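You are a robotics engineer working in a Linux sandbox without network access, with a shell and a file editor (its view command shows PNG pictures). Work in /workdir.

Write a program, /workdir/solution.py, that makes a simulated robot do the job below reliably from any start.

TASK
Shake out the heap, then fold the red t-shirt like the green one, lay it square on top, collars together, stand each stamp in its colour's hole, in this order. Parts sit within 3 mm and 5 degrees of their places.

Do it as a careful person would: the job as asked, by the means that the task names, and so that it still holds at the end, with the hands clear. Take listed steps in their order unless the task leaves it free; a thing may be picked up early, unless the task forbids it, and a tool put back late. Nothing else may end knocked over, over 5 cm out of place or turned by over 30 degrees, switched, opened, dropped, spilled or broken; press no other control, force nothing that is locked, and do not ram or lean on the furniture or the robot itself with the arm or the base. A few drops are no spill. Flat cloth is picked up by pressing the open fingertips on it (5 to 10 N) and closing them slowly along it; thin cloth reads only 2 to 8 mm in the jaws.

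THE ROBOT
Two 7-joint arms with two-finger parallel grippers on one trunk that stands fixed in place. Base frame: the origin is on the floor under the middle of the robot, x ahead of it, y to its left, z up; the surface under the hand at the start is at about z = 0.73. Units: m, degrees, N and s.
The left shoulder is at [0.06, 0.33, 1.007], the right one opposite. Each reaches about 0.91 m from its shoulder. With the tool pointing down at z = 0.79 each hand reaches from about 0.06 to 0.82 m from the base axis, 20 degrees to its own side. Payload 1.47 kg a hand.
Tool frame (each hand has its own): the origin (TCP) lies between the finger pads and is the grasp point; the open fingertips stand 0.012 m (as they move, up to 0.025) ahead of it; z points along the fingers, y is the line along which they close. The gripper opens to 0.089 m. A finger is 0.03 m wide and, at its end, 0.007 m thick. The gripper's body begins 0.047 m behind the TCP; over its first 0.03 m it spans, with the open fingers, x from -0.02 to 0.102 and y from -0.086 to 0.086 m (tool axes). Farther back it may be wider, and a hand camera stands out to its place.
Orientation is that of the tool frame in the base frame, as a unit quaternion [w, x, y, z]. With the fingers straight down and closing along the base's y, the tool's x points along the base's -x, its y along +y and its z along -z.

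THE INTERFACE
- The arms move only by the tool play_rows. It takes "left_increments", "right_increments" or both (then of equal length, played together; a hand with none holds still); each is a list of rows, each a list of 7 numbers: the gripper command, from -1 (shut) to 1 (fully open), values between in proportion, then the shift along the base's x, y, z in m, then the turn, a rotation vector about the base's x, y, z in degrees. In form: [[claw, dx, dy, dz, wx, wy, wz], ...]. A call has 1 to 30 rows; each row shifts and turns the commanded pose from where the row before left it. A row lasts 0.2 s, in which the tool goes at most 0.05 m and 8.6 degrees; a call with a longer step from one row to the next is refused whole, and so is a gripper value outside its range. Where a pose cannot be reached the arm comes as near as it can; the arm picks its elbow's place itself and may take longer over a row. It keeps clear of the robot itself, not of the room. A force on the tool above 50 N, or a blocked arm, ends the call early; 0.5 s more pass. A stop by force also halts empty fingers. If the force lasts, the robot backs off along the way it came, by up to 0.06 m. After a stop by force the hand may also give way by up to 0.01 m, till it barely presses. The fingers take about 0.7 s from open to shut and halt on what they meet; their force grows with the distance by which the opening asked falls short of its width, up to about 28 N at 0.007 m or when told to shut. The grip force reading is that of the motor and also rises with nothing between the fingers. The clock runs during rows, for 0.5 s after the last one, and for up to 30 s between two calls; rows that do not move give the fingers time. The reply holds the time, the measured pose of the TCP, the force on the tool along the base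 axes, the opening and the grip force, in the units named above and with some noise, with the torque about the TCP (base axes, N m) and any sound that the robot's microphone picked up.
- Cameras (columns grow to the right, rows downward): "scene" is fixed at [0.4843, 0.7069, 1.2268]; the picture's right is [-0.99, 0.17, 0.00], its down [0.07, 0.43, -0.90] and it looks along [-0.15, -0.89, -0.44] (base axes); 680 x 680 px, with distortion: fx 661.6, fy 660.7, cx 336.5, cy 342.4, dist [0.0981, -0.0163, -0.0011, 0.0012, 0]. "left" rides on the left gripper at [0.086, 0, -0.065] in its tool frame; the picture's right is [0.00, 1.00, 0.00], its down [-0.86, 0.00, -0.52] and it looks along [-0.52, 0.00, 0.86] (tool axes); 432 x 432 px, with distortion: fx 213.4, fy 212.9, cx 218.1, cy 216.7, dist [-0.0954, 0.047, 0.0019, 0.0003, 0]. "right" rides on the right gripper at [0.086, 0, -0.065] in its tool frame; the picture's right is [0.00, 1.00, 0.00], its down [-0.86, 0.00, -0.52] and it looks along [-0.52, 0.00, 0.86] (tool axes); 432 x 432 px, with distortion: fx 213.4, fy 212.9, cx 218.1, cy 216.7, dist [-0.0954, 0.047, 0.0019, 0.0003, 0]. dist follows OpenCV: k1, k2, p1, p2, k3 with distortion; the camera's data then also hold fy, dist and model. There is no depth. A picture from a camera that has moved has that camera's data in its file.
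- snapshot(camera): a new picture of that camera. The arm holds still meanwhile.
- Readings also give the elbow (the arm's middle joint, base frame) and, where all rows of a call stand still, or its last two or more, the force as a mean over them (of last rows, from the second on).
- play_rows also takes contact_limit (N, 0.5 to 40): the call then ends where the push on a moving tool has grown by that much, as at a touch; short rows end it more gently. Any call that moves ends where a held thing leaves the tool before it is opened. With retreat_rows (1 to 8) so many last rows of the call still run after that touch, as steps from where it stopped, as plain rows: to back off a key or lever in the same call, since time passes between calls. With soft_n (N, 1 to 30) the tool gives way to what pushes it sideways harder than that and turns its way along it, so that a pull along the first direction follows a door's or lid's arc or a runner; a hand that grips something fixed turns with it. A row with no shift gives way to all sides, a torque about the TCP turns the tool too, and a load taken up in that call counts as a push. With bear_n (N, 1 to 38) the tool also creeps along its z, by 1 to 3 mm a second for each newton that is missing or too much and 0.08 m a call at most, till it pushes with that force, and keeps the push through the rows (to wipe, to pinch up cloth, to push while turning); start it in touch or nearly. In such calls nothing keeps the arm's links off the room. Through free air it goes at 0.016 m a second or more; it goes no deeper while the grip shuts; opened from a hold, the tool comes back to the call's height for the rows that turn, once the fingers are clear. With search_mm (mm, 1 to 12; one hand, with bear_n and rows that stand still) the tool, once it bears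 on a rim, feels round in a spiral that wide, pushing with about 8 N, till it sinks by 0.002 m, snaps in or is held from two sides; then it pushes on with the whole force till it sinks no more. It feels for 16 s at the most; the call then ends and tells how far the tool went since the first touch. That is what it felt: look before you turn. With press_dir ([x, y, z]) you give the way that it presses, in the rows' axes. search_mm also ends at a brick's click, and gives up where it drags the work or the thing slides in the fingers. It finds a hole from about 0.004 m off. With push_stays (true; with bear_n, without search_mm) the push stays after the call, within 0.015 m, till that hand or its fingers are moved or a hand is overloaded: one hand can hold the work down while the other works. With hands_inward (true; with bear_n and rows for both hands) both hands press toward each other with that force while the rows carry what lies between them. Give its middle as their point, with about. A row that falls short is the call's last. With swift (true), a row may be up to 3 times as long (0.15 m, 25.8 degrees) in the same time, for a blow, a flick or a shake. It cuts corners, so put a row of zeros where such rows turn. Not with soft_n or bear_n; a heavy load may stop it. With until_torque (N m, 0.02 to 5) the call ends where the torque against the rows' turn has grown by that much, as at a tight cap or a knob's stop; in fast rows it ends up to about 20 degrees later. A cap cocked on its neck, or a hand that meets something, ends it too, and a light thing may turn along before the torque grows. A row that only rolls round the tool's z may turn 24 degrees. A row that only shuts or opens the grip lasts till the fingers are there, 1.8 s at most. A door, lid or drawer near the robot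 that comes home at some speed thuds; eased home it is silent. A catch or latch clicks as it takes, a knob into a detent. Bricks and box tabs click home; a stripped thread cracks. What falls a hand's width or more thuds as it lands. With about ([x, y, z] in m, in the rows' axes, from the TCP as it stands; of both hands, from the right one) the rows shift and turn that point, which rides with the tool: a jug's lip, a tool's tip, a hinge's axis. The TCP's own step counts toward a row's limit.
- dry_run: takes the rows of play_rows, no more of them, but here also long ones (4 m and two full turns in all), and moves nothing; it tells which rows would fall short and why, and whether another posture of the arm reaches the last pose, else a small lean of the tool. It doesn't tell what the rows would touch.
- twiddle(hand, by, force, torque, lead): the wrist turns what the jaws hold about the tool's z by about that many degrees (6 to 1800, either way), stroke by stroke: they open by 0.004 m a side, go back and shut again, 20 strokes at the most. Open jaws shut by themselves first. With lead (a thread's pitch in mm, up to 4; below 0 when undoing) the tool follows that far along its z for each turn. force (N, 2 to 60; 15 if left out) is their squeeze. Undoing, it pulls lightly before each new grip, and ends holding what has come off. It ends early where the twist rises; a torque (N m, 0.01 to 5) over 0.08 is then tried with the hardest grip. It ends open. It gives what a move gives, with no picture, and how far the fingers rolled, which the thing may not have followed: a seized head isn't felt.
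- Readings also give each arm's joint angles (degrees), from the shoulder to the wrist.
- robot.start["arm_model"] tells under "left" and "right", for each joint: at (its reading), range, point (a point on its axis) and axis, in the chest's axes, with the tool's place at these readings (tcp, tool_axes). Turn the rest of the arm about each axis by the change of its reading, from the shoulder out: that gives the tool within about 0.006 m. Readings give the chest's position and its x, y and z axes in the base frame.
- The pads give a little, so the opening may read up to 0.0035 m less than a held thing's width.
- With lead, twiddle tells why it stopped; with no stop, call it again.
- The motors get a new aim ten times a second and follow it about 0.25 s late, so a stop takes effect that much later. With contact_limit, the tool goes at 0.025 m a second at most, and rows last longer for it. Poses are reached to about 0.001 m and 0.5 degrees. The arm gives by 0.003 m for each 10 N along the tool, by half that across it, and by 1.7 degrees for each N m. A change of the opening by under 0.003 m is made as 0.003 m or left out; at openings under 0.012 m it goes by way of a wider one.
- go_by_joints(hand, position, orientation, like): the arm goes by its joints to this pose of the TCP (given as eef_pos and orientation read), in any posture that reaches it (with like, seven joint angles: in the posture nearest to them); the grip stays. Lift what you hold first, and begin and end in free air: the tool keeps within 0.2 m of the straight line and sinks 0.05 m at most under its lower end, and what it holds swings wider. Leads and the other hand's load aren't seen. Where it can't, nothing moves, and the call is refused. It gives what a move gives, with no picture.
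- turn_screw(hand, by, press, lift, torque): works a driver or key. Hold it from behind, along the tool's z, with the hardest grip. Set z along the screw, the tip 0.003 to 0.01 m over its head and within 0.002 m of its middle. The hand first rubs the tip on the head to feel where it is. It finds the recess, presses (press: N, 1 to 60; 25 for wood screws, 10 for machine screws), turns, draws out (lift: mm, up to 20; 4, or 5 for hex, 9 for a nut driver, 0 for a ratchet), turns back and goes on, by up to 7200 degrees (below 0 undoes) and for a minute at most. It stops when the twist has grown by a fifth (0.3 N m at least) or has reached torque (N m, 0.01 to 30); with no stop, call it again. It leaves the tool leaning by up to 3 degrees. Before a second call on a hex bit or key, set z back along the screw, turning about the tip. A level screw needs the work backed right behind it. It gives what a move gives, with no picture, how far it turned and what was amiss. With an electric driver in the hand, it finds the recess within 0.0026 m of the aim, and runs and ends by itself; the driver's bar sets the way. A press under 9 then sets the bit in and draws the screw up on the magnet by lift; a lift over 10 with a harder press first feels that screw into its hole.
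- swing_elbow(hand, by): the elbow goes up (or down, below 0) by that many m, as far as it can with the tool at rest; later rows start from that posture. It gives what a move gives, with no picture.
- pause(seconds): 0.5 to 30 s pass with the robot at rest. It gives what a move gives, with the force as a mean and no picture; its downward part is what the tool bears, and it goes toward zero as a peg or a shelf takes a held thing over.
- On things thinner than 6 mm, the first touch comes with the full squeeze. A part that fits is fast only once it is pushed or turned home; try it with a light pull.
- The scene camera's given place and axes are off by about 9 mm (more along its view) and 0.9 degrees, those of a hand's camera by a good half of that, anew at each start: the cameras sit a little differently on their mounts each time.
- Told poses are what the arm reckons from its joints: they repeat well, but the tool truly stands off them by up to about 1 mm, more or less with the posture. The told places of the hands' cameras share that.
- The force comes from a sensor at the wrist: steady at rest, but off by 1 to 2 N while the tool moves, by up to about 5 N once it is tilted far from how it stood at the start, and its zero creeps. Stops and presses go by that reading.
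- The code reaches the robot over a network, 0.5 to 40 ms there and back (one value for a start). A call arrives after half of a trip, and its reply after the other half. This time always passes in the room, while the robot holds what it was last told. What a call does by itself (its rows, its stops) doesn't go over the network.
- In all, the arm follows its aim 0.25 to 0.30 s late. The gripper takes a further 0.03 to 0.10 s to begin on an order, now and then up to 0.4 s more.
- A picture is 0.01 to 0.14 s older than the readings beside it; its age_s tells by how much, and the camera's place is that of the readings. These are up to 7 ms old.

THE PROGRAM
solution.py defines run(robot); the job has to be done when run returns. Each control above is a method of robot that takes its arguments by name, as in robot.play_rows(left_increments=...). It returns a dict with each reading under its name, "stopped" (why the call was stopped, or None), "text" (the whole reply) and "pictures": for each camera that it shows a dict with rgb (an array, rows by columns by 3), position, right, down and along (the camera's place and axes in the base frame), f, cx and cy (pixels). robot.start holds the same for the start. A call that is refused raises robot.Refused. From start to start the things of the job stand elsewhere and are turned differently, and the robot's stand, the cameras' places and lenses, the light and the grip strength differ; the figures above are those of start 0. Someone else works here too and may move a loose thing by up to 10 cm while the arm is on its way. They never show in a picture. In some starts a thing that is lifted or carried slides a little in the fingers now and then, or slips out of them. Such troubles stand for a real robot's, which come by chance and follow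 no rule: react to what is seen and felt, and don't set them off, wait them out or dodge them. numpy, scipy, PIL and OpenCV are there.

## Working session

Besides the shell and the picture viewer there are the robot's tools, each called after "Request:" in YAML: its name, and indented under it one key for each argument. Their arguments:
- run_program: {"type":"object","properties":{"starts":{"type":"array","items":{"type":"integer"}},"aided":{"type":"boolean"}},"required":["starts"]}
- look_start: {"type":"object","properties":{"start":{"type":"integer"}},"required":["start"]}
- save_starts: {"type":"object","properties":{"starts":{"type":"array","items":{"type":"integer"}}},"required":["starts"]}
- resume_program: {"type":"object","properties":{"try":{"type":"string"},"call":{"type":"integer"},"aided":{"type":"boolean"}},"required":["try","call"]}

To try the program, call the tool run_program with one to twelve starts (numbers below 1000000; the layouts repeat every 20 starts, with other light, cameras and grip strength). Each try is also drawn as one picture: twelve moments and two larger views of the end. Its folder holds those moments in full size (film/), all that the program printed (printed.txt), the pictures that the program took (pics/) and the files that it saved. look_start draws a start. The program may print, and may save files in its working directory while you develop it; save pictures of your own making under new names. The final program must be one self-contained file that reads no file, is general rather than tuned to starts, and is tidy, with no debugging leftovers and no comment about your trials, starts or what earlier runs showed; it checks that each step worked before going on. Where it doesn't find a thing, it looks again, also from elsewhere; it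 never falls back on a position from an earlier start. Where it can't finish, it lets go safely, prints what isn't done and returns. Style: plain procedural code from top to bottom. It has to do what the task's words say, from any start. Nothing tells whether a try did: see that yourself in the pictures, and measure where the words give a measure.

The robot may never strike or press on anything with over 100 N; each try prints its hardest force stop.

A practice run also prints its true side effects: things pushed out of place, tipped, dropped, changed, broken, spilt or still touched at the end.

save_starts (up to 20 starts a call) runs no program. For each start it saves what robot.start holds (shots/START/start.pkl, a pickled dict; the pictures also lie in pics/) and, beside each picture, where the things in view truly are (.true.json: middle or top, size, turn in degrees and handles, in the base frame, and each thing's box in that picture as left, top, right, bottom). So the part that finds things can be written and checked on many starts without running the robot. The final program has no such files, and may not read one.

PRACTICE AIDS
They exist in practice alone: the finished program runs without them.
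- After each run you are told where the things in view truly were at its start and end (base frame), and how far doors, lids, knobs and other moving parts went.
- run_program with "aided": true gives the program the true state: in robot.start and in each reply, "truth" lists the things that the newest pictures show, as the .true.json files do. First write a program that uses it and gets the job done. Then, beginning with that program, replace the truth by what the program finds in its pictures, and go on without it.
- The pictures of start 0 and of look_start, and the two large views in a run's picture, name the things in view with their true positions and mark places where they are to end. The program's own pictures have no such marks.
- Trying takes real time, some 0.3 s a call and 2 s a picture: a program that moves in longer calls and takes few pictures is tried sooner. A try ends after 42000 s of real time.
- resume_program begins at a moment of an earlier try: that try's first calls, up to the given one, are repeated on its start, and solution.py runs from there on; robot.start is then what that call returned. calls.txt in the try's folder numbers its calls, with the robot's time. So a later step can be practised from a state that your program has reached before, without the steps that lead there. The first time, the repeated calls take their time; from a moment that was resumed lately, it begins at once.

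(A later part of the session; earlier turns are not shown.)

View /workdir/tmp/a.png

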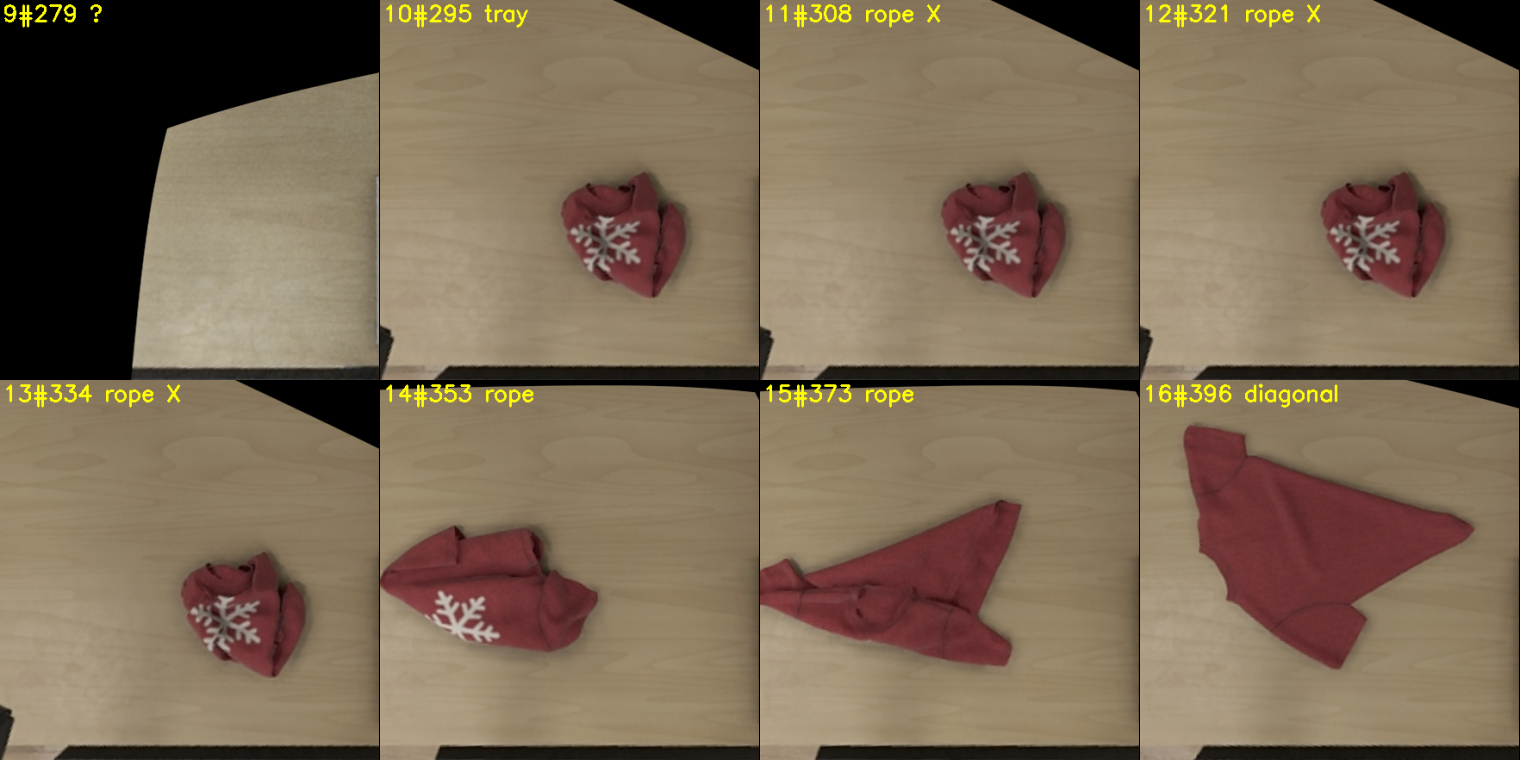

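```bash
cd /workdir; wc -l src/*.py dev/*.py dev/*.sh; cat dev/build.sh; cat src/a_head.py src/b_motion.py
```

```text
    57 src/a_head.py
   280 src/b_motion.py
   206 src/c_see.py
   175 src/d_shirt.py
   445 src/e_cloth.py
   244 src/f_stamps.py
    37 src/g_main.py
   151 dev/base.py
   118 dev/cfake.py
    30 dev/crep.py
    19 dev/e1.py
    43 dev/e2.py
   126 dev/e3.py
    26 dev/e4.py
    10 dev/events.py
    26 dev/fake.py
    23 dev/film.py
    20 dev/film2.py
     4 dev/ids.py
    61 dev/kfake.py
    26 dev/kin.py
     3 dev/m_full.py
    12 dev/m_piles.py
    18 dev/m_stamps.py
    40 dev/off.py
    19 dev/resume.py
    20 dev/sheet.py
    34 dev/show.py
    13 dev/srep.py
    32 dev/vis.py
    47 dev/wrap.py
    20 dev/x1.py
    26 dev/x2.py
     2 dev/x3.py
    61 dev/xc.py
     3 dev/build.sh
     2 dev/steps.sh
  2479 total
#!/bin/bash
# build.sh main.py : development build
cd /workdir; cat src/*.py dev/wrap.py "$@" > solution.py; python3 -m py_compile solution.py
"""Shake out a t-shirt, fold it, lay it on the folded one and stand the stamps in their holes.

A hand's state is (x, y, z, yaw, lean x, lean y, opening): the hand's camera looks toward
`yaw`, the fingers close across that direction and point `lean` degrees off straight down.
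"""
import time
from itertools import zip_longest

import cv2
import numpy as np
from scipy.ndimage import map_coordinates
from scipy.optimize import least_squares, linear_sum_assignment
from scipy.spatial.distance import cdist
from scipy.spatial.transform import Rotation

HANDS = ('left', 'right')
DOWN = np.diag([-1.0, 1.0, -1.0])
TABLE = 0.73
WIDE = 0.0888
HOME = {'left': (0.44, 0.40, 1.10), 'right': (0.52, -0.27, 1.12)}
CAMERA = np.array([0.086, 0, -0.065])

STRIP_Z = TABLE + 0.024
RING_RADIUS = 0.020
RING_PITCH = 0.0462
STAMP_RADIUS = 0.011
STAMP_HEIGHT = 0.056

# Shares of red, green and blue under white light: the six colours, the tray's card and the table.
COLOURS = ('red', 'orange', 'yellow', 'green', 'blue', 'purple')
TINTS = np.array([(0.572, 0.209, 0.219), (0.551, 0.302, 0.147), (0.475, 0.401, 0.124), (0.270, 0.417, 0.313),
                  (0.261, 0.303, 0.436), (0.333, 0.233, 0.434), (0.447, 0.345, 0.208)])
WOOD = np.array([0.383, 0.338, 0.279])

state = {}


def unit(v):
    return np.asarray(v, float) / max(np.linalg.norm(v), 1e-9)


def length(v):
    return np.linalg.norm(v, axis=-1)


def angle(v):
    return float(np.degrees(np.arctan2(v[1], v[0])))


def heading(degrees):
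    return np.stack([np.cos(np.radians(degrees)), np.sin(np.radians(degrees))], -1)


def wrap(degrees):
    return (degrees + 180) % 360 - 180


# ---------------------------------------------------------------- moving

def at(xy=None, z=None, yaw=None, lean=None, width=None):
    """A hand's state; what is left out stays as it was."""
    s = np.full(7, np.nan)
    for place, value in ((slice(0, 2), xy), (2, z), (3, yaw), (slice(4, 6), lean), (6, width)):
        if value is not None:
            s[place] = value
    return s


def filled(first, *changes):
    """The states that follow from a first one by a series of changes."""
    states = [first]
    for change in changes:
        states.append(np.where(np.isnan(change), states[-1], change))
    return np.array(states)


def frame(s):
    lean = Rotation.from_rotvec(s[..., [5, 4, 4]] * [1, -1, 0], degrees=True)
    return (lean * Rotation.from_rotvec(s[..., 3:4] * [0, 0, 1], degrees=True)).as_matrix() @ DOWN


def reading(hand, name):
    return np.array(state['reply'][hand + '_' + name], float)


def tool_axes(hand):
    return Rotation.from_quat(np.roll(reading(hand, 'orientation'), -1)).as_matrix()


def measured(hand, near):
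    """The state that the hand reads, with the opening and the nearest yaw of `near`."""
    axes = tool_axes(hand)
    lean = unit(axes[:2, 2]) * np.degrees(np.arccos(np.clip(-axes[2, 2], -1, 1)))
    level = Rotation.from_rotvec([-lean[1], lean[0], 0], degrees=True).apply(axes[:, 0])
    return np.array([*reading(hand, 'eef_pos'), near[3] + wrap(angle(-level) - near[3]), *lean, near[6]])


def call(name, **arguments):
    state['reply'] = getattr(state['robot'], name)(**arguments)
    return state['reply']


def keeps_off_wall(states):
    """Tells whether the right arm keeps off the wall along some states, even if its elbow strays a little."""
    joints, gaps = reading('right', 'joint angles') + np.outer((-2, 0, 2), (1, 0, -1, 0, 0, 0, 0)), []
    for s in states:
        joints = step_toward('right', joints, np.tile(s, (3, 1)))
        gaps.append((arm_balls('right', joints)[0][..., 1] - BALL_RADII).min() - state['wall'])
    return min(gaps) > min(gaps[0], 0) - 0.012


def go(*legs, **options):
    """Moves along straight legs, each {hand: state}; tells whether the end was reached.

    A leg may also give its least number of `rows`, or the longest `step` of a row.
    """
    hands = [h for h in HANDS if any(h in leg for leg in legs)]
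    track = {h: [state['aim'][h]] for h in hands}
    for leg in legs:
        ends = {h: filled(track[h][-1], leg.get(h, at())) for h in hands}
        step = leg.get('step', 0.048)
        need = max(max(length((b - a)[:3]) / step, length((b - a)[3:6]) / (160 * max(step, 0.048))) for a, b in ends.values())
        rows = max(leg.get('rows', 1), int(np.ceil(need)))
        for h, (a, b) in ends.items():
            track[h] += list(np.linspace(a, b, rows + 1)[1:])
    if 'right' in track and not keeps_off_wall(track['right']):
        note('GUARD', track['right'][0], track['right'][-1], reading('right', 'joint angles'))
        return False
    for first in range(0, len(track[hands[0]]) - 1, 30):
        part = {h: np.array(track[h][first:first + 31]) for h in hands}
        rows = {}
        for h, s in part.items():
            turns = Rotation.from_matrix(frame(s[1:]) @ frame(s[:-1]).transpose(0, 2, 1)).as_rotvec(degrees=True)
            rows[h + '_increments'] = np.c_[np.clip(2 * s[1:, 6] / WIDE - 1, -1, 1), np.diff(s[:, :3], axis=0), turns].tolist()
        reply = call('play_rows', **rows, **options)
        short = bool(reply['stopped']) or 'out of reach' in reply['text']
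        for h, s in part.items():
            nearest = s[np.argmin(length(s[:, :3] - reading(h, 'eef_pos')))]
            state['aim'][h] = measured(h, nearest) if short else s[-1]
        if short:
            return False
    return True


def shoulder(hand):
    return np.array(state['model'][hand]['point'][0]) + state['chest']


def reach_lean(hand, xy, z):
    """The least lean, away from the shoulder or toward it, at which the arm reaches a place with ease."""
    away = np.asarray(xy) - shoulder(hand)[:2]
    leans = np.arange(-30.0, 65.0)
    cos, sin = heading(leans).T
    out = length(away) - 0.076 * cos - 0.247 * sin
    wrist = np.hypot(out, z - shoulder(hand)[2] + 0.247 * cos - 0.076 * sin)
    return unit(away) * leans[np.argmin(np.maximum(wrist - 0.61, 0) + np.maximum(0.16 - out, 0) + 1e-5 * np.abs(leans))]


# ---------------------------------------------------------------- choosing postures

TOOL_BALLS = np.array([[0, 0, -0.25], [0, 0, -0.17], [0, 0, -0.10], [0, 0.045, -0.06], [0, -0.045, -0.06], [0.088, 0, -0.078],
                       [-0.036, 0, -0.085], [0, 0, 0]])
BALL_RADII = np.array([0.08, 0.065, 0.06, 0.08, 0.06, 0.05, 0.05, 0.045, 0.045, 0.042, 0.03, 0.03, 0.03, 0.028, 0.025])
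ELBOW_TO_WALL = 0.14
ARM_TO_ARM = 0.01
SWIVELS = (0, 14, -14, 28, -28, 42, -42, 58, -58)
SWING = np.array([0.06, 0.15, 0.3, 0.5, 0.7, 0.85, 0.94, 1.0])
CLEAR_Z = TABLE + 0.14


def arm_pose(hand, joints):
    """For many sets of joint angles: the TCP, the tool's axes and each joint's point and axis."""
    model = state['model'][hand]
    axes, origin = np.tile(np.eye(3), (len(joints), 1, 1)), np.tile(state['chest'], (len(joints), 1))
    points, directions = [], []
    for point, axis, change in zip(np.array(model['point']), np.array(model['axis']), (joints - model['at']).T):
        points.append(axes @ point + origin)
        directions.append(axes @ axis)
        axes = axes @ Rotation.from_rotvec(np.outer(change, axis), degrees=True).as_matrix()
        origin = points[-1] - axes @ point
    return axes @ model['tcp'] + origin, axes @ np.array(model['tool_axes']).T, np.stack(points, 1), np.stack(directions, 1)


def step_toward(hand, joints, states):
    """One least-norm step of the joints toward the states, as the robot's own solver takes it."""
    tcp, axes, points, directions = arm_pose(hand, joints)
    jacobian = np.concatenate([np.cross(directions, tcp[:, None] - points), directions], 2)
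    error = np.c_[states[:, :3] - tcp, Rotation.from_matrix(frame(states) @ axes.transpose(0, 2, 1)).as_rotvec()]
    push = np.linalg.solve(jacobian.transpose(0, 2, 1) @ jacobian + 1e-4 * np.eye(6), error[..., None])
    return joints + np.clip(np.degrees(jacobian @ push)[..., 0], -30, 30)


def postures(hand, states, swivels):
    """The joint angles that reach the states with the elbow swung aside by so many degrees."""
    signs = np.array([1, 1, 1] if hand == 'right' else [-1, 1, -1])
    bearings = np.array([angle(s[:2] - shoulder(hand)[:2]) for s in states])
    joints = np.tile([0.0, 10, 0, 105, 0, 85, 0], (len(states), 1))
    joints[:, 0], joints[:, 6] = signs[0] * bearings, signs[0] * wrap(bearings + 180 - states[:, 3])
    for _ in range(6):
        joints = step_toward(hand, joints * [1, 1, 0, 1, 1, 1, 1], states)
    line = arm_pose(hand, joints)[2][:, 5] - shoulder(hand)
    swing = Rotation.from_rotvec(line * (swivels / length(line))[:, None], degrees=True)
    upper = (swing * Rotation.from_euler('ZYZ', signs * joints[:, :3], degrees=True)).as_euler('ZYZ', degrees=True)
    upper = signs * wrap(np.where(np.abs(wrap(upper[:, :1] - bearings[:, None])) > 90, upper * (1, -1, 1) + (180, 0, 180), upper))
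    for rounds in range(9):
        joints = step_toward(hand, np.c_[upper, joints[:, 3:]] if rounds < 5 else joints, states)
    return wrap(joints)


def arm_balls(hand, joints):
    """Balls that cover the arm, and the room (m) left to the wall, the table, the robot's own parts and the arm's limits."""
    tcp, axes, points, directions = arm_pose(hand, joints)
    top, elbow, wrist = points[:, 1], points[:, 3], points[:, 5]
    links = np.stack([(top + elbow) / 2, elbow, elbow - 0.06 * directions[:, 3], (2 * elbow + wrist) / 3, (elbow + 2 * wrist) / 3,
                      wrist - 0.045 * directions[:, 5], wrist + 0.045 * directions[:, 5]], 1)
    balls = np.concatenate([links, tcp[:, None] + TOOL_BALLS @ axes.transpose(0, 2, 1)], 1)
    low, high = np.array(state['model'][hand]['range']).T
    return balls, np.min([(balls[..., 1] - BALL_RADII).min(1) - state['wall'],
                          (balls[..., 2] - BALL_RADII)[:, :-1].min(1) - TABLE,
                          (length(balls[..., :2]) - BALL_RADII).min(1),
                          (length(balls[:, 9:, :2] - shoulder(hand)[:2]) - BALL_RADII[9:]).min(1) - 0.06,
                          0.003 * (np.minimum(joints - low, high - joints).min(1) - 5),
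                          0.643 - length(wrist - top)], 0)


def rehearse_swing(hand, start, end):
    """The balls along the joints' straight ways between postures, and the least room on each way."""
    start, end = np.broadcast_arrays(start, end)
    balls, room = arm_balls(hand, (start + (end - start) * SWING[:, None, None]).reshape(-1, 7))
    balls, room = balls.reshape(len(SWING), len(start), -1, 3), room.reshape(len(SWING), -1)
    first, tips = arm_pose(hand, start)[0], balls[:, :, -1]
    astray = length(tips - first - (tips[-1] - first) * SWING[:, None, None])
    height = (balls[..., 2] - BALL_RADII).min(2) - TABLE - STAMP_HEIGHT
    sinking = np.minimum(first[:, 2], tips[-1, :, 2]) - tips[..., 2]
    return list(balls), np.min([room + 0.01 * (1 - SWING[:, None]), 0.2 - astray, height, 0.045 - sinking], (0, 1))


def home(hand):
    """The state and the posture in which a hand waits."""
    s = at(HOME[hand][:2], HOME[hand][2], 180, (0, 0), WIDE)
    return s, postures(hand, s[None], np.zeros(1))[0]


def clear_of_work(hand, s):
    """The state near `s` from which a hand can swing home."""
    return np.r_[s[0], np.clip(s[1], HOME[hand][1] - 0.68, HOME[hand][1] + 0.68), max(s[2], CLEAR_Z), s[3:]]


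def rehearse(hand, ways, wary):
    """Tries each way with the arm's model, from several postures, with the swings to it and home again.

    `wary` is how far the shoulder has to keep from its singular posture, near which the elbow strays.
    Gives for each trial: the way's number, the first posture, the balls along it and the least room.
    """
    number = np.repeat(np.arange(len(ways)), len(SWIVELS))
    states = np.array([[*way, clear_of_work(hand, way[-1])] for way in ways])[number]
    first = joints = postures(hand, states[:, 0], np.tile(SWIVELS, len(ways)))
    coming, room = rehearse_swing(hand, reading(hand, 'joint angles'), first)
    track = []
    for a, b in zip(states.transpose(1, 0, 2), states.transpose(1, 0, 2)[1:]):
        steps = int(max(length((b - a)[:, :3]).max() / 0.1, length((b - a)[:, 3:6]).max() / 24)) + 1
        for quarter in np.array_split(np.linspace(a, b, 4 * steps + 1)[1:], 4):
            for between in quarter:
                before, joints = joints, step_toward(hand, joints, between)
                singular = np.hypot(np.sin(np.radians(joints[:, 1])), np.cos(np.radians(joints[:, 2])))
                room = np.min([room, 0.005 * (20 - np.abs(joints - before).max(1)), 0.15 * (singular - wary)], 0)
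            balls, free = arm_balls(hand, joints)
            room = np.min([room, free, 0.5 * (balls[:, 1, 1] - state['wall'] - ELBOW_TO_WALL)], 0)
            track.append(balls)
    leaving, free = rehearse_swing(hand, joints, home(hand)[1])
    # The left arm comes first and leaves last.
    if hand == 'left':
        track = coming + coming[-1:] * len(SWING) + track + track[-1:] * len(SWING) + leaving
    else:
        track = coming[:1] * len(SWING) + coming + track + leaving + leaving[-1:] * len(SWING)
    return number, first, np.stack(track, 1), np.minimum(room, free)


def best_plan(ways, costs=None, wary=0.2):
    """Of each hand's possible ways (rows of states, all equally long) the roomiest set.

    Gives its room and {hand: (way, first posture)}; a hand without ways keeps still.
    """
    trials = {}
    for h in HANDS:
        if h in ways:
            number, first, balls, room = rehearse(h, ways[h], wary)
            worth = np.minimum(room, 0.04) + 0.05 * room - 2e-5 * np.abs(first - reading(h, 'joint angles'))[:, :3].max(1)
            worth -= (np.asarray(costs[h])[number] if costs else 0) + (room < 0)
            ranks = np.argsort(np.argsort(-worth.reshape(-1, len(SWIVELS)), 1), 1).ravel()
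            keep = np.argsort(0.01 * ranks - worth)[:70 if len(ways) == 2 else 300]
            trials[h] = number[keep], first[keep], balls[keep], room[keep], worth[keep]
        else:
            trials[h] = None, None, arm_balls(h, reading(h, 'joint angles')[None])[0][None], np.ones(1), np.zeros(1)
    left, right = trials['left'], trials['right']
    gaps = np.inf
    for a, b in zip_longest(left[2].swapaxes(0, 1), right[2].swapaxes(0, 1), fillvalue=min(left[2], right[2], key=np.size)[:, 0]):
        gaps = np.minimum(gaps, cdist(a.reshape(-1, 3), b.reshape(-1, 3)))
    gaps = gaps.reshape(len(left[2]), len(BALL_RADII), len(right[2]), -1) - BALL_RADII - BALL_RADII[:, None, None]
    apart = gaps.min((1, 3)) - ARM_TO_ARM
    worth = left[4][:, None] + right[4] + np.minimum(apart, 0.04) + 0.05 * apart - (apart < 0)
    picks = dict(zip(HANDS, np.unravel_index(np.argmax(worth), worth.shape)))
    room = min(apart[picks['left'], picks['right']], *(trials[h][3][picks[h]] for h in HANDS))
    state['worth'] = worth.max()
    return room, {h: (np.array(ways[h][trials[h][0][picks[h]]]), trials[h][1][picks[h]]) for h in ways}


def swing(hand, s, joints):
    """Takes an arm by its joints to a state; tells whether it got there in the posture asked."""
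    try:
        reply = call('go_by_joints', hand=hand, position=s[:3].tolist(), like=joints.tolist(),
                     orientation=np.roll(Rotation.from_matrix(frame(s)).as_quat(), 1).tolist())
    except state['robot'].Refused:
        return False
    s = np.r_[s[:6], state['aim'][hand][6]]
    state['aim'][hand] = measured(hand, s) if reply['stopped'] else s
    return not reply['stopped'] and length(reading(hand, 'elbow') - arm_pose(hand, joints[None])[2][0, 3]) < 0.03


def begin_plan(plan):
    """Sets the fingers and swings the arms to the first states of their ways."""
    openings = {h: at(width=way[0, 6]) for h, (way, _) in plan.items() if abs(way[0, 6] - state['aim'][h][6]) > 0.003}
    if openings:
        go(openings)
    return all(swing(h, plan[h][0][0], plan[h][1]) for h in HANDS if h in plan)


def go_home(*hands):
    """Lifts the hands clear of the table and swings the arms home, the right one first."""
    clear = {h: clear_of_work(h, state['aim'][h]) for h in hands}
    if any(length(s - state['aim'][h]) > 0.005 for h, s in clear.items()):
        go({h: at(z=s[2]) for h, s in clear.items()}, clear)
    for hand in sorted(hands, reverse=True):
        for z in (TABLE + 0.22, TABLE + 0.3, HOME[hand][2]):
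            if swing(hand, *home(hand)):
                break
            go({hand: at(z=z)})
```

```bash
cd /workdir; cat src/c_see.py src/d_shirt.py
```

```text
# ---------------------------------------------------------------- seeing

def snapshot(hand):
    picture = dict(state['robot'].snapshot(camera=hand)['pictures'][hand])
    picture['told'] = np.array(picture['position']), np.array([picture['right'], picture['down'], picture['along']])
    picture['white'] = state['white'].get(hand)
    return corrected(picture, state['mount'][hand])


def corrected(picture, mount):
    """The picture with its camera put right by a shift (m) and a turn (rad) in the camera's axes."""
    place, axes = picture['told']
    return dict(picture, place=place + mount[:3] @ axes, axes=Rotation.from_rotvec(mount[3:]).as_matrix() @ axes)


def project(picture, xy, z):
    """The pixels (column, row) at which places show; far off the picture where they can't."""
    xy = np.asarray(xy, float)
    seen = (np.concatenate([xy, np.broadcast_to(z, xy.shape[:-1])[..., None]], -1) - picture['place']) @ picture['axes'].T
    depth = np.maximum(seen[..., 2], 1e-3)
    x, y = seen[..., 0] / depth, seen[..., 1] / depth
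    k1, k2, p1, p2, k3 = picture['dist']
    r2 = x * x + y * y
    gain = 1 + r2 * (k1 + r2 * (k2 + r2 * k3))
    u = picture['cx'] + picture['f'] * (x * gain + 2 * p1 * x * y + p2 * (r2 + 2 * x * x))
    v = picture['cy'] + picture['fy'] * (y * gain + p1 * (r2 + 2 * y * y) + 2 * p2 * x * y)
    return np.where((r2 < 3)[..., None], np.stack([u, v], -1), -1e4)


def unproject(picture, pixels, z):
    """The places at height z that pixels show."""
    lens = np.array([[picture['f'], 0, picture['cx']], [0, picture['fy'], picture['cy']], [0, 0, 1]])
    flat = cv2.undistortPoints(np.asarray(pixels, float).reshape(-1, 1, 2), lens, np.array(picture['dist'], float))[:, 0]
    rays = np.c_[flat, np.ones(len(flat))] @ picture['axes']
    return picture['place'][:2] + rays[:, :2] * (z - picture['place'][2]) / rays[:, 2:]


def colours_at(picture, xy, z):
    """The colours that a picture shows at a two-dimensional array of places."""
    pixels = project(picture, xy, z).astype(np.float32)
    return cv2.remap(picture['rgb'].astype(np.float32), pixels[..., 0], pixels[..., 1], cv2.INTER_LINEAR)


def grid(low, high, step):
    return np.stack(np.meshgrid(np.arange(low[0], high[0], step), np.arange(low[1], high[1], step), indexing='ij'), -1)


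def leanings(rgb, white):
    """How far each colour departs from the table's toward each of the tints."""
    balanced = np.asarray(rgb) / white + 0.01
    return (balanced / balanced.sum(-1, keepdims=True) - WOOD) @ (TINTS - WOOD).T / length(TINTS - WOOD)


def dye(picture, places, z, colour):
    """How strongly (0 to 1) a picture shows a colour at each of the places."""
    toward = leanings(colours_at(picture, places, z), picture['white'])
    own = toward[..., COLOURS.index(colour)]
    return np.clip(own / 0.1 - 0.5, 0, 1) * (own == toward.max(-1))


def shows(picture, places, z, colour):
    return dye(picture, places, z, colour) > 0.55


def patches(mask):
    """The connected parts of a mask, the largest first."""
    count, labels, stats, _ = cv2.connectedComponentsWithStats(mask.astype(np.uint8))
    return [labels == 1 + k for k in np.argsort(-stats[1:, cv2.CC_STAT_AREA])[:12]]


def ring_scores(picture, around, span, step, blur):
    """For the places near a place: how much whiter it is just outside a ring about them than inside it."""
    reach = step * round(0.025 / step)
    off = (length(grid((-reach, -reach), (reach + step / 2,) * 2, step)) - RING_RADIUS) / blur
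    edge = off * np.exp(-off ** 2 / 2) * (off < (reach - RING_RADIUS) / blur)
    edge /= np.where(edge > 0, edge[edge > 0].sum(), -edge[edge < 0].sum())
    places = grid(np.array(around) - span - reach, np.array(around) + span + reach, step)
    view = colours_at(picture, places, STRIP_Z)
    scores = cv2.filter2D(np.sqrt(view.min(-1) / max(np.percentile(view.min(-1), 98), 1)), -1, edge)
    scores[cv2.erode(view.max(-1), np.ones(edge.shape)) == 0] = 0
    inner = slice(len(edge) // 2, -(len(edge) // 2))
    return places[inner, inner], scores[inner, inner]


def ring_near(picture, guess):
    """The middle of the coloured ring that lies on white near a place, or None."""
    places, scores = ring_scores(picture, guess, 0.012, 0.0004, 0.0012)
    weights = np.maximum(scores - 0.85 * scores.max(), 0) + 1e-12
    middle = np.average(places.reshape(-1, 2), 0, weights.ravel())
    rays = np.array([RING_RADIUS - 0.003, RING_RADIUS + 0.003])[:, None, None] * heading(np.arange(0, 360, 2))
    inside, outside = colours_at(picture, middle + rays, STRIP_Z).min(-1).reshape(2, 18, 10).mean(-1)
    return middle if np.sum(outside > 1.15 * inside + 1) >= 15 else None


def find_rings(picture, around, span):
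    """The row of six rings near a place: {colour: middle} and the strip's white, or None."""
    step = 0.002
    places, scores = ring_scores(picture, around, span, step, 0.002)
    peaks = np.argwhere((scores == cv2.dilate(scores, np.ones((11, 11)))) & (scores > 0.05))
    best, row = 0.05, None
    for a in peaks:
        for b in peaks[np.abs(length(peaks - a) * step / (5 * RING_PITCH) - 1) < 0.09]:
            cells = np.linspace(a, b, 6)
            weakest = map_coordinates(scores, cells.T, order=1).min()
            if weakest > best:
                best, row = weakest, places[0, 0] + cells * step
    if row is None or sum(ring_near(picture, middle) is not None for middle in row) < 4:
        return None
    between = (row[1:] + row[:-1])[:, None] / 2 + np.outer((-0.014, 0.014), heading(angle(row[-1] - row[0]) + 90))
    white = np.median(colours_at(picture, between, STRIP_Z), (0, 1))
    tints = np.median(colours_at(picture, row[:, None] + 0.016 * heading(np.arange(0, 360, 20)), STRIP_Z), 1)
    order = linear_sum_assignment(leanings(tints, white).T[:6], maximize=True)[1]
    return dict(zip(COLOURS, row[order])), white


def look(hand, target, z, distance, turn=0):
    """A picture of a place from above, past the fingers, or None.

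    The hand is turned by `turn` from the arm's easiest yaw, as far as the arm allows.
    """
    away = unit(np.asarray(target) - shoulder(hand)[:2])
    sight = np.array([-np.sin(np.radians(15)), 0, np.cos(np.radians(15))])
    ways, costs = [], []
    for extra in (0, -20, 20, -45, 45):
        for lean in (0, -12, 12, 24, 36):
            yaw = angle(away) + 180 + turn + extra
            s = at((0, 0), 0, yaw, lean * away - 15 * heading(yaw), WIDE)
            s[:3] = np.r_[target, z] - frame(s) @ (distance * sight + CAMERA)
            ways.append(s[None])
            costs.append(2e-4 * abs(extra) + 5e-4 * abs(lean))
    room, plan = best_plan({hand: ways}, {hand: costs})
    note('look', hand, target, room, plan[hand][0][0], plan[hand][1].round())
    if room < 0:
        return None
    picture = snapshot(hand) if begin_plan(plan) and go({hand: at(), 'rows': 2}) else None
    go_home(hand)
    return picture


def strip_middle():
    return np.mean(list(state['rings'].values()), 0)


def tray_pose():
    """The tray's middle, and the direction of its row of holes from purple to red."""
    row = angle(state['rings']['red'] - state['rings']['purple'])
    return np.r_[strip_middle() + 0.117 * heading(row - 90), row]


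def find_tray():
    """Looks for the tray's row of rings, from one place after another."""
    targets = [(0.42, -0.22), (0.42, -0.05), (0.60, -0.22), (0.35, -0.30), (0.55, 0.10)]
    for target in ([strip_middle()] if 'rings' in state else []) + targets:
        picture = look('right', target, STRIP_Z, 0.42)
        found = picture and find_rings(picture, target, 0.35)
        if found:
            rings, state['white']['right'] = found
            for colour, guess in rings.items():
                middle = ring_near(picture, guess)
                rings[colour] = guess if middle is None else middle
            state['rings'] = rings
            return dict(picture, white=found[1])
    return None


def beside_tray():
    """The middle of the table's part beyond the tray, where the stamps wait."""
    return strip_middle() + (0.24, -0.13)


def find_wall():
    """The y at which the table ends on the right."""
    picture = look('right', beside_tray(), TABLE, 0.42)
    if picture is None:
        return state['wall']
    places = grid(beside_tray() - (0.08, 0.45), beside_tray() + (0.08, 0), 0.002)
    view = colours_at(picture, places, TABLE) / picture['white']
    return places[0, np.argmax(np.mean(view[..., 0] > 1.18 * view[..., 2], 0) > 0.5), 1]


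def calibrate(hand):
    """Finds how a hand's camera truly sits, from the rings as seen from several sides."""
    sightings = []
    for aside, distance, turn in ((0.02, 0.52, 0), (0, 0.25, -90), (0, 0.25, 90), (0.16, 0.36, -30), (-0.14, 0.36, -30)):
        picture = look(hand, strip_middle() + (0, aside), STRIP_Z, distance, turn if hand == 'right' else -turn)
        found = picture and find_rings(picture, strip_middle(), 0.25)
        if found:
            state['white'][hand] = found[1]
            middles = [ring_near(picture, guess) for guess in found[0].values()]
            sightings += [(picture, k, project(picture, middle, STRIP_Z)) for k, middle in enumerate(middles) if middle is not None]
    if len(sightings) < 20:
        return False

    def errors(guess):
        off = [project(corrected(picture, guess[:6]), guess[6 + 2 * k:8 + 2 * k], STRIP_Z) - pixel for picture, k, pixel in sightings]
        return np.r_[np.ravel(off), 0.4 * guess[:6] / np.repeat([0.005, 0.008], 3)]

    fit = least_squares(errors, np.r_[state['mount'][hand], np.ravel(list(state['rings'].values()))], x_scale=0.001)
    note('calibrate', hand, len(sightings), fit.x[:6], np.std(fit.fun), fit.x[6:8], fit.x[-2:])
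    if np.std(fit.fun) > 0.8:
        return False
    state['mount'][hand] = fit.x[:6]
    state['rings'] = dict(zip(COLOURS, fit.x[6:].reshape(6, 2)))
    return True




# ---------------------------------------------------------------- seeing the shirt

# Half of the spread shirt's outline: across from its middle line, and up from its hem.
HEM, ARMPIT, CUFF_LOW, CUFF, SHOULDER, NECK = np.array([(0.16, 0), (0.158, 0.25), (0.189, 0.241), (0.243, 0.327), (0.135, 0.396), (0.052, 0.438)])
HALF = np.array([(0, 0), HEM, ARMPIT, CUFF_LOW, CUFF, SHOULDER, NECK, (0.03, 0.427), (0, 0.423)])
OUTLINE = np.r_[HALF, HALF[-2:0:-1] * (-1, 1)]
CORNER = np.array([(0.04, 0), HEM, (0.159, 0.15)])
COLLAR = np.r_[[(0.12, 0.404)], OUTLINE[6:11], [(-0.12, 0.404)]]
CHEST, THROAT, SLEEVE = np.array([(0, 0.22), HALF[-1], (0.19, 0.361)])
CELL = 0.002


def placed(pose, points):
    """Where points of a pattern lie at a pose: (x, y, the direction of the pattern's second axis)."""
    pose, points = np.asarray(pose), np.asarray(points)
    return pose[..., :2] + points[..., :1] * heading(pose[..., 2] - 90) + points[..., 1:] * heading(pose[..., 2])


def local(pose, places):
    """The reverse of `placed`."""
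    pose = np.asarray(pose)
    off = places - pose[..., :2]
    return np.stack([(off * heading(pose[..., 2] - 90)).sum(-1), (off * heading(pose[..., 2])).sum(-1)], -1)


def along(corners, step=0.006):
    """Points along a line through some corners."""
    return np.concatenate([np.linspace(a, b, int(length(b - a) / step) + 2)[:-1] for a, b in zip(corners, corners[1:])])


def rim_of(mask):
    """The contour of a mask's largest patch, or None."""
    closed = cv2.morphologyEx(np.uint8(mask), cv2.MORPH_CLOSE, cv2.getStructuringElement(cv2.MORPH_ELLIPSE, (5, 5)))
    return max(cv2.findContours(closed, cv2.RETR_EXTERNAL, cv2.CHAIN_APPROX_NONE)[0], key=cv2.contourArea, default=None)


def garment(picture, around, z, tint):
    """The largest patch of a tint in a picture: the places of its cloth, its rim and its print; or None."""
    places = grid(np.array(around) - 0.45, np.array(around) + 0.45, CELL)
    view, tinted = colours_at(picture, places, z) / picture['white'], dye(picture, places, z, tint) > 0.3
    depth = np.abs(view[..., 0] - view[..., 1])
    dyed = np.uint8(tinted & (depth > 0.3 * depth[tinted].sum() / max(tinted.sum(), 1)))
    rim = rim_of(dyed)
    if rim is None or cv2.contourArea(rim) * CELL ** 2 < 0.005:
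        return None
    inner = cv2.erode(cv2.fillPoly(np.zeros_like(dyed), [cv2.convexHull(rim)], 1), np.ones((3, 3)))
    white = (view[..., 0] < 1.18 * view[..., 2]) & (view.min(-1) > 0.45) & (inner > dyed)
    rim = rim_of(dyed | white)
    cloth = cv2.fillPoly(np.zeros_like(dyed), [rim], 1) > 0
    return {'cloth': places[cloth], 'rim': places[rim[:, 0, 1], rim[:, 0, 0]], 'print': places[white & cloth]}


def work_pose():
    """The free part of the table; the hands work side by side along its second axis."""
    return np.array([0.495, max(strip_middle()[1] + 0.36, 0.23), 70])


def see_shirt():
    """The red shirt as it lies on the table, seen from right above it; or None."""
    for shift in ((0, 0), (0, 0.25), (0, -0.25), (0.2, 0), (-0.2, 0)):
        target = state.get('shirt place', work_pose()[:2]) + shift
        for _ in range(3):
            picture = look('left' if target[1] > strip_middle()[1] + 0.05 else 'right', target, TABLE, 0.58)
            shirt = picture and garment(picture, target, TABLE + 0.004, 'red')
            if not shirt:
                break
            middle = (shirt['rim'].min(0) + shirt['rim'].max(0)) / 2
            if length(middle - target) < 0.05:
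                return shirt
            target = state['shirt place'] = middle
        if shirt:
            return shirt
    return None


def box_of(seen, toward):
    """The pose of a garment's bounding box, with its second axis nearest to a direction, and its size."""
    turn = cv2.minAreaRect(seen['rim'].astype(np.float32))[2]
    turn += 90 * round(wrap(toward - turn) / 90)
    across, up = local((*seen['cloth'].mean(0), turn), seen['cloth']).T
    body = np.abs(up) < 0.33 * np.ptp(up)
    turn -= np.degrees(np.polyfit(up[body], across[body], 1)[0])
    rim = local((0, 0, turn), seen['rim'])
    return np.r_[placed((0, 0, turn), (rim.min(0) + rim.max(0)) / 2), turn], np.ptp(rim, axis=0)


def collar_in(picture, pose, z):
    """The middle of a folded shirt's neck opening, found by the light band between its two dark seams."""
    step, low = 0.001, np.array([-0.13, 0.0])
    view = np.log(5 + colours_at(picture, placed(pose, grid(low, (0.13, 0.15), step)), z).max(-1))
    relief = np.clip(cv2.GaussianBlur(view, (0, 0), 1.5) - cv2.GaussianBlur(view, (0, 0), 6), -0.03, 0.03)
    middles, arc = grid((-0.06, 0.07), (0.06, 0.125), 0.002).reshape(-1, 1, 2), heading(np.arange(195, 346, 3))
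    scores = [sum(weight * map_coordinates(relief, (middles + arc * np.add((half, depth), out) - low).T / step, order=1).mean(0)
                  for out, weight in ((-0.0065, -1), (0, 2), (0.0065, -1)))
              for half in (0.042, 0.046, 0.05) for depth in (0.04, 0.048, 0.056)]
    return placed(pose, middles[np.argmax(np.max(scores, 0)), 0])


def see_pile(tint):
    """The folded shirt that lies uppermost in the tray, with its pose (toward its collar) and its size; or None."""
    for shift in ((0, -0.14), (0.06, -0.10), (-0.06, -0.10)):
        target, z = strip_middle() + shift, TABLE + (0.042 if tint == 'red' else 0.015)
        picture = look('right', target, STRIP_Z, 0.40)
        seen = picture and garment(picture, target, z, tint)
        if seen and len(seen['print']) > 200:
            seen['pose'], seen['size'] = box_of(seen, angle(seen['cloth'].mean(0) - np.median(seen['print'], 0)))
            seen['collar'] = collar_in(picture, seen['pose'], z)
            return seen
    return None


def edges(shirt, pose, ups):
    """How far a shirt reaches to either side of a pose's second axis, at some places along it."""
    rim = local(pose, shirt['rim'])
    return np.array([[(side * rim[np.abs(rim[:, 1] - up) < 0.004, 0]).max(initial=0) for up in ups] for side in (1, -1)])


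def nudged(pose, pivot, span, step, turns):
    """Poses near a pose: a point of the pattern is shifted, and the pattern turned about it."""
    shifts = grid((-span, -span), (span + 1e-6, span + 1e-6), step).reshape(-1, 2)
    poses = np.array([(*(placed(pose, pivot) + shift), pose[2] + turn) for shift in shifts for turn in turns])
    return np.c_[placed(poses, -pivot), poses[:, 2]]


def distance_to(outline):
    """A function that tells how far places lie outside an outline (below 0: inside it)."""
    low = outline.min(0) - 0.1
    inside = np.zeros(grid(low, outline.max(0) + 0.1, CELL).shape[:2], np.uint8)
    cv2.fillPoly(inside, [np.round((outline - low) / CELL)[:, ::-1].astype(np.int32)], 1)
    off = CELL * (cv2.distanceTransform(1 - inside, cv2.DIST_L2, 5) - cv2.distanceTransform(inside, cv2.DIST_L2, 5) + inside)
    return lambda places: map_coordinates(off, np.moveaxis((places - low) / CELL, -1, 0), order=0, mode='nearest')


def fit_pattern(shirt):
    """The pose at which the spread shirt's outline best follows the rim."""
    outside = distance_to(OUTLINE)

    def scores(poses, blur):
        gaps = outside(local(poses[:, None], shirt['rim'][::5]))
        return (np.exp(-(gaps / blur) ** 2) - np.clip(gaps / 0.03, 0, 1)).sum(1)

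    poses = nudged(np.r_[shirt['cloth'].mean(0) - CHEST, 90], CHEST, 0.08, 0.01, range(0, 360, 4))
    poses = np.concatenate([nudged(pose, CHEST, 0.008, 0.002, range(-3, 4)) for pose in poses[np.argsort(-scores(poses, 0.012))[:12]]])
    return poses[np.argmax(scores(poses, 0.006))]


def fit_part(shirt, pose, corners):
    """Fits a stretch of the outline to the rim near where it should be; gives its pose and its misfit."""
    points, outside = along(np.array(corners)), distance_to(shirt['rim'])
    for span, step, turns in ((0.04, 0.004, range(-18, 19, 3)), (0.003, 0.001, range(-2, 3))):
        poses = nudged(pose, points.mean(0), span, step, turns)
        misfits = np.sqrt(np.mean(outside(placed(poses[:, None], points)) ** 2, 1))
        pose = poses[np.argmin(misfits)]
    return pose, misfits.min()


def align(shirt, pose):
    """The pose that the collar and the first side's hem corner give, and the misfit of these two parts there."""
    corner, throat = placed(fit_part(shirt, pose, CORNER)[0], HEM), placed(fit_part(shirt, pose, COLLAR[:-1])[0], THROAT)
    turn = angle(throat - corner) - np.degrees(np.arcsin(HEM[0] / length(throat - corner)))
    pose = np.r_[placed((*corner, turn), -HEM), turn]
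    return pose, np.sqrt(np.mean(distance_to(shirt['rim'])(placed(pose, np.r_[along(CORNER), along(COLLAR[:-1])])) ** 2))


def survey(shirt):
    """Adds to a seen shirt its pose and area, and those of its hem corners and collar that lie clean."""
    pose, area = fit_pattern(shirt), len(shirt['cloth']) * CELL ** 2
    fits = {side: fit_part(shirt, pose, CORNER * (side, 1)) for side in (1, -1)}
    collar, collar_misfit = fit_part(shirt, pose, COLLAR)
    hems = {side: placed(fit, HEM * (side, 1)) for side, (fit, misfit) in fits.items() if misfit < (0.007 if area > 0.11 else 0.0045) and area > 0.07}
    shirt.update(area=area, hems=hems, collar=collar if collar_misfit < 0.007 and area > 0.07 else None)
    shirt['pose'], shirt['misfit'] = align(shirt, pose)
    return shirt
```

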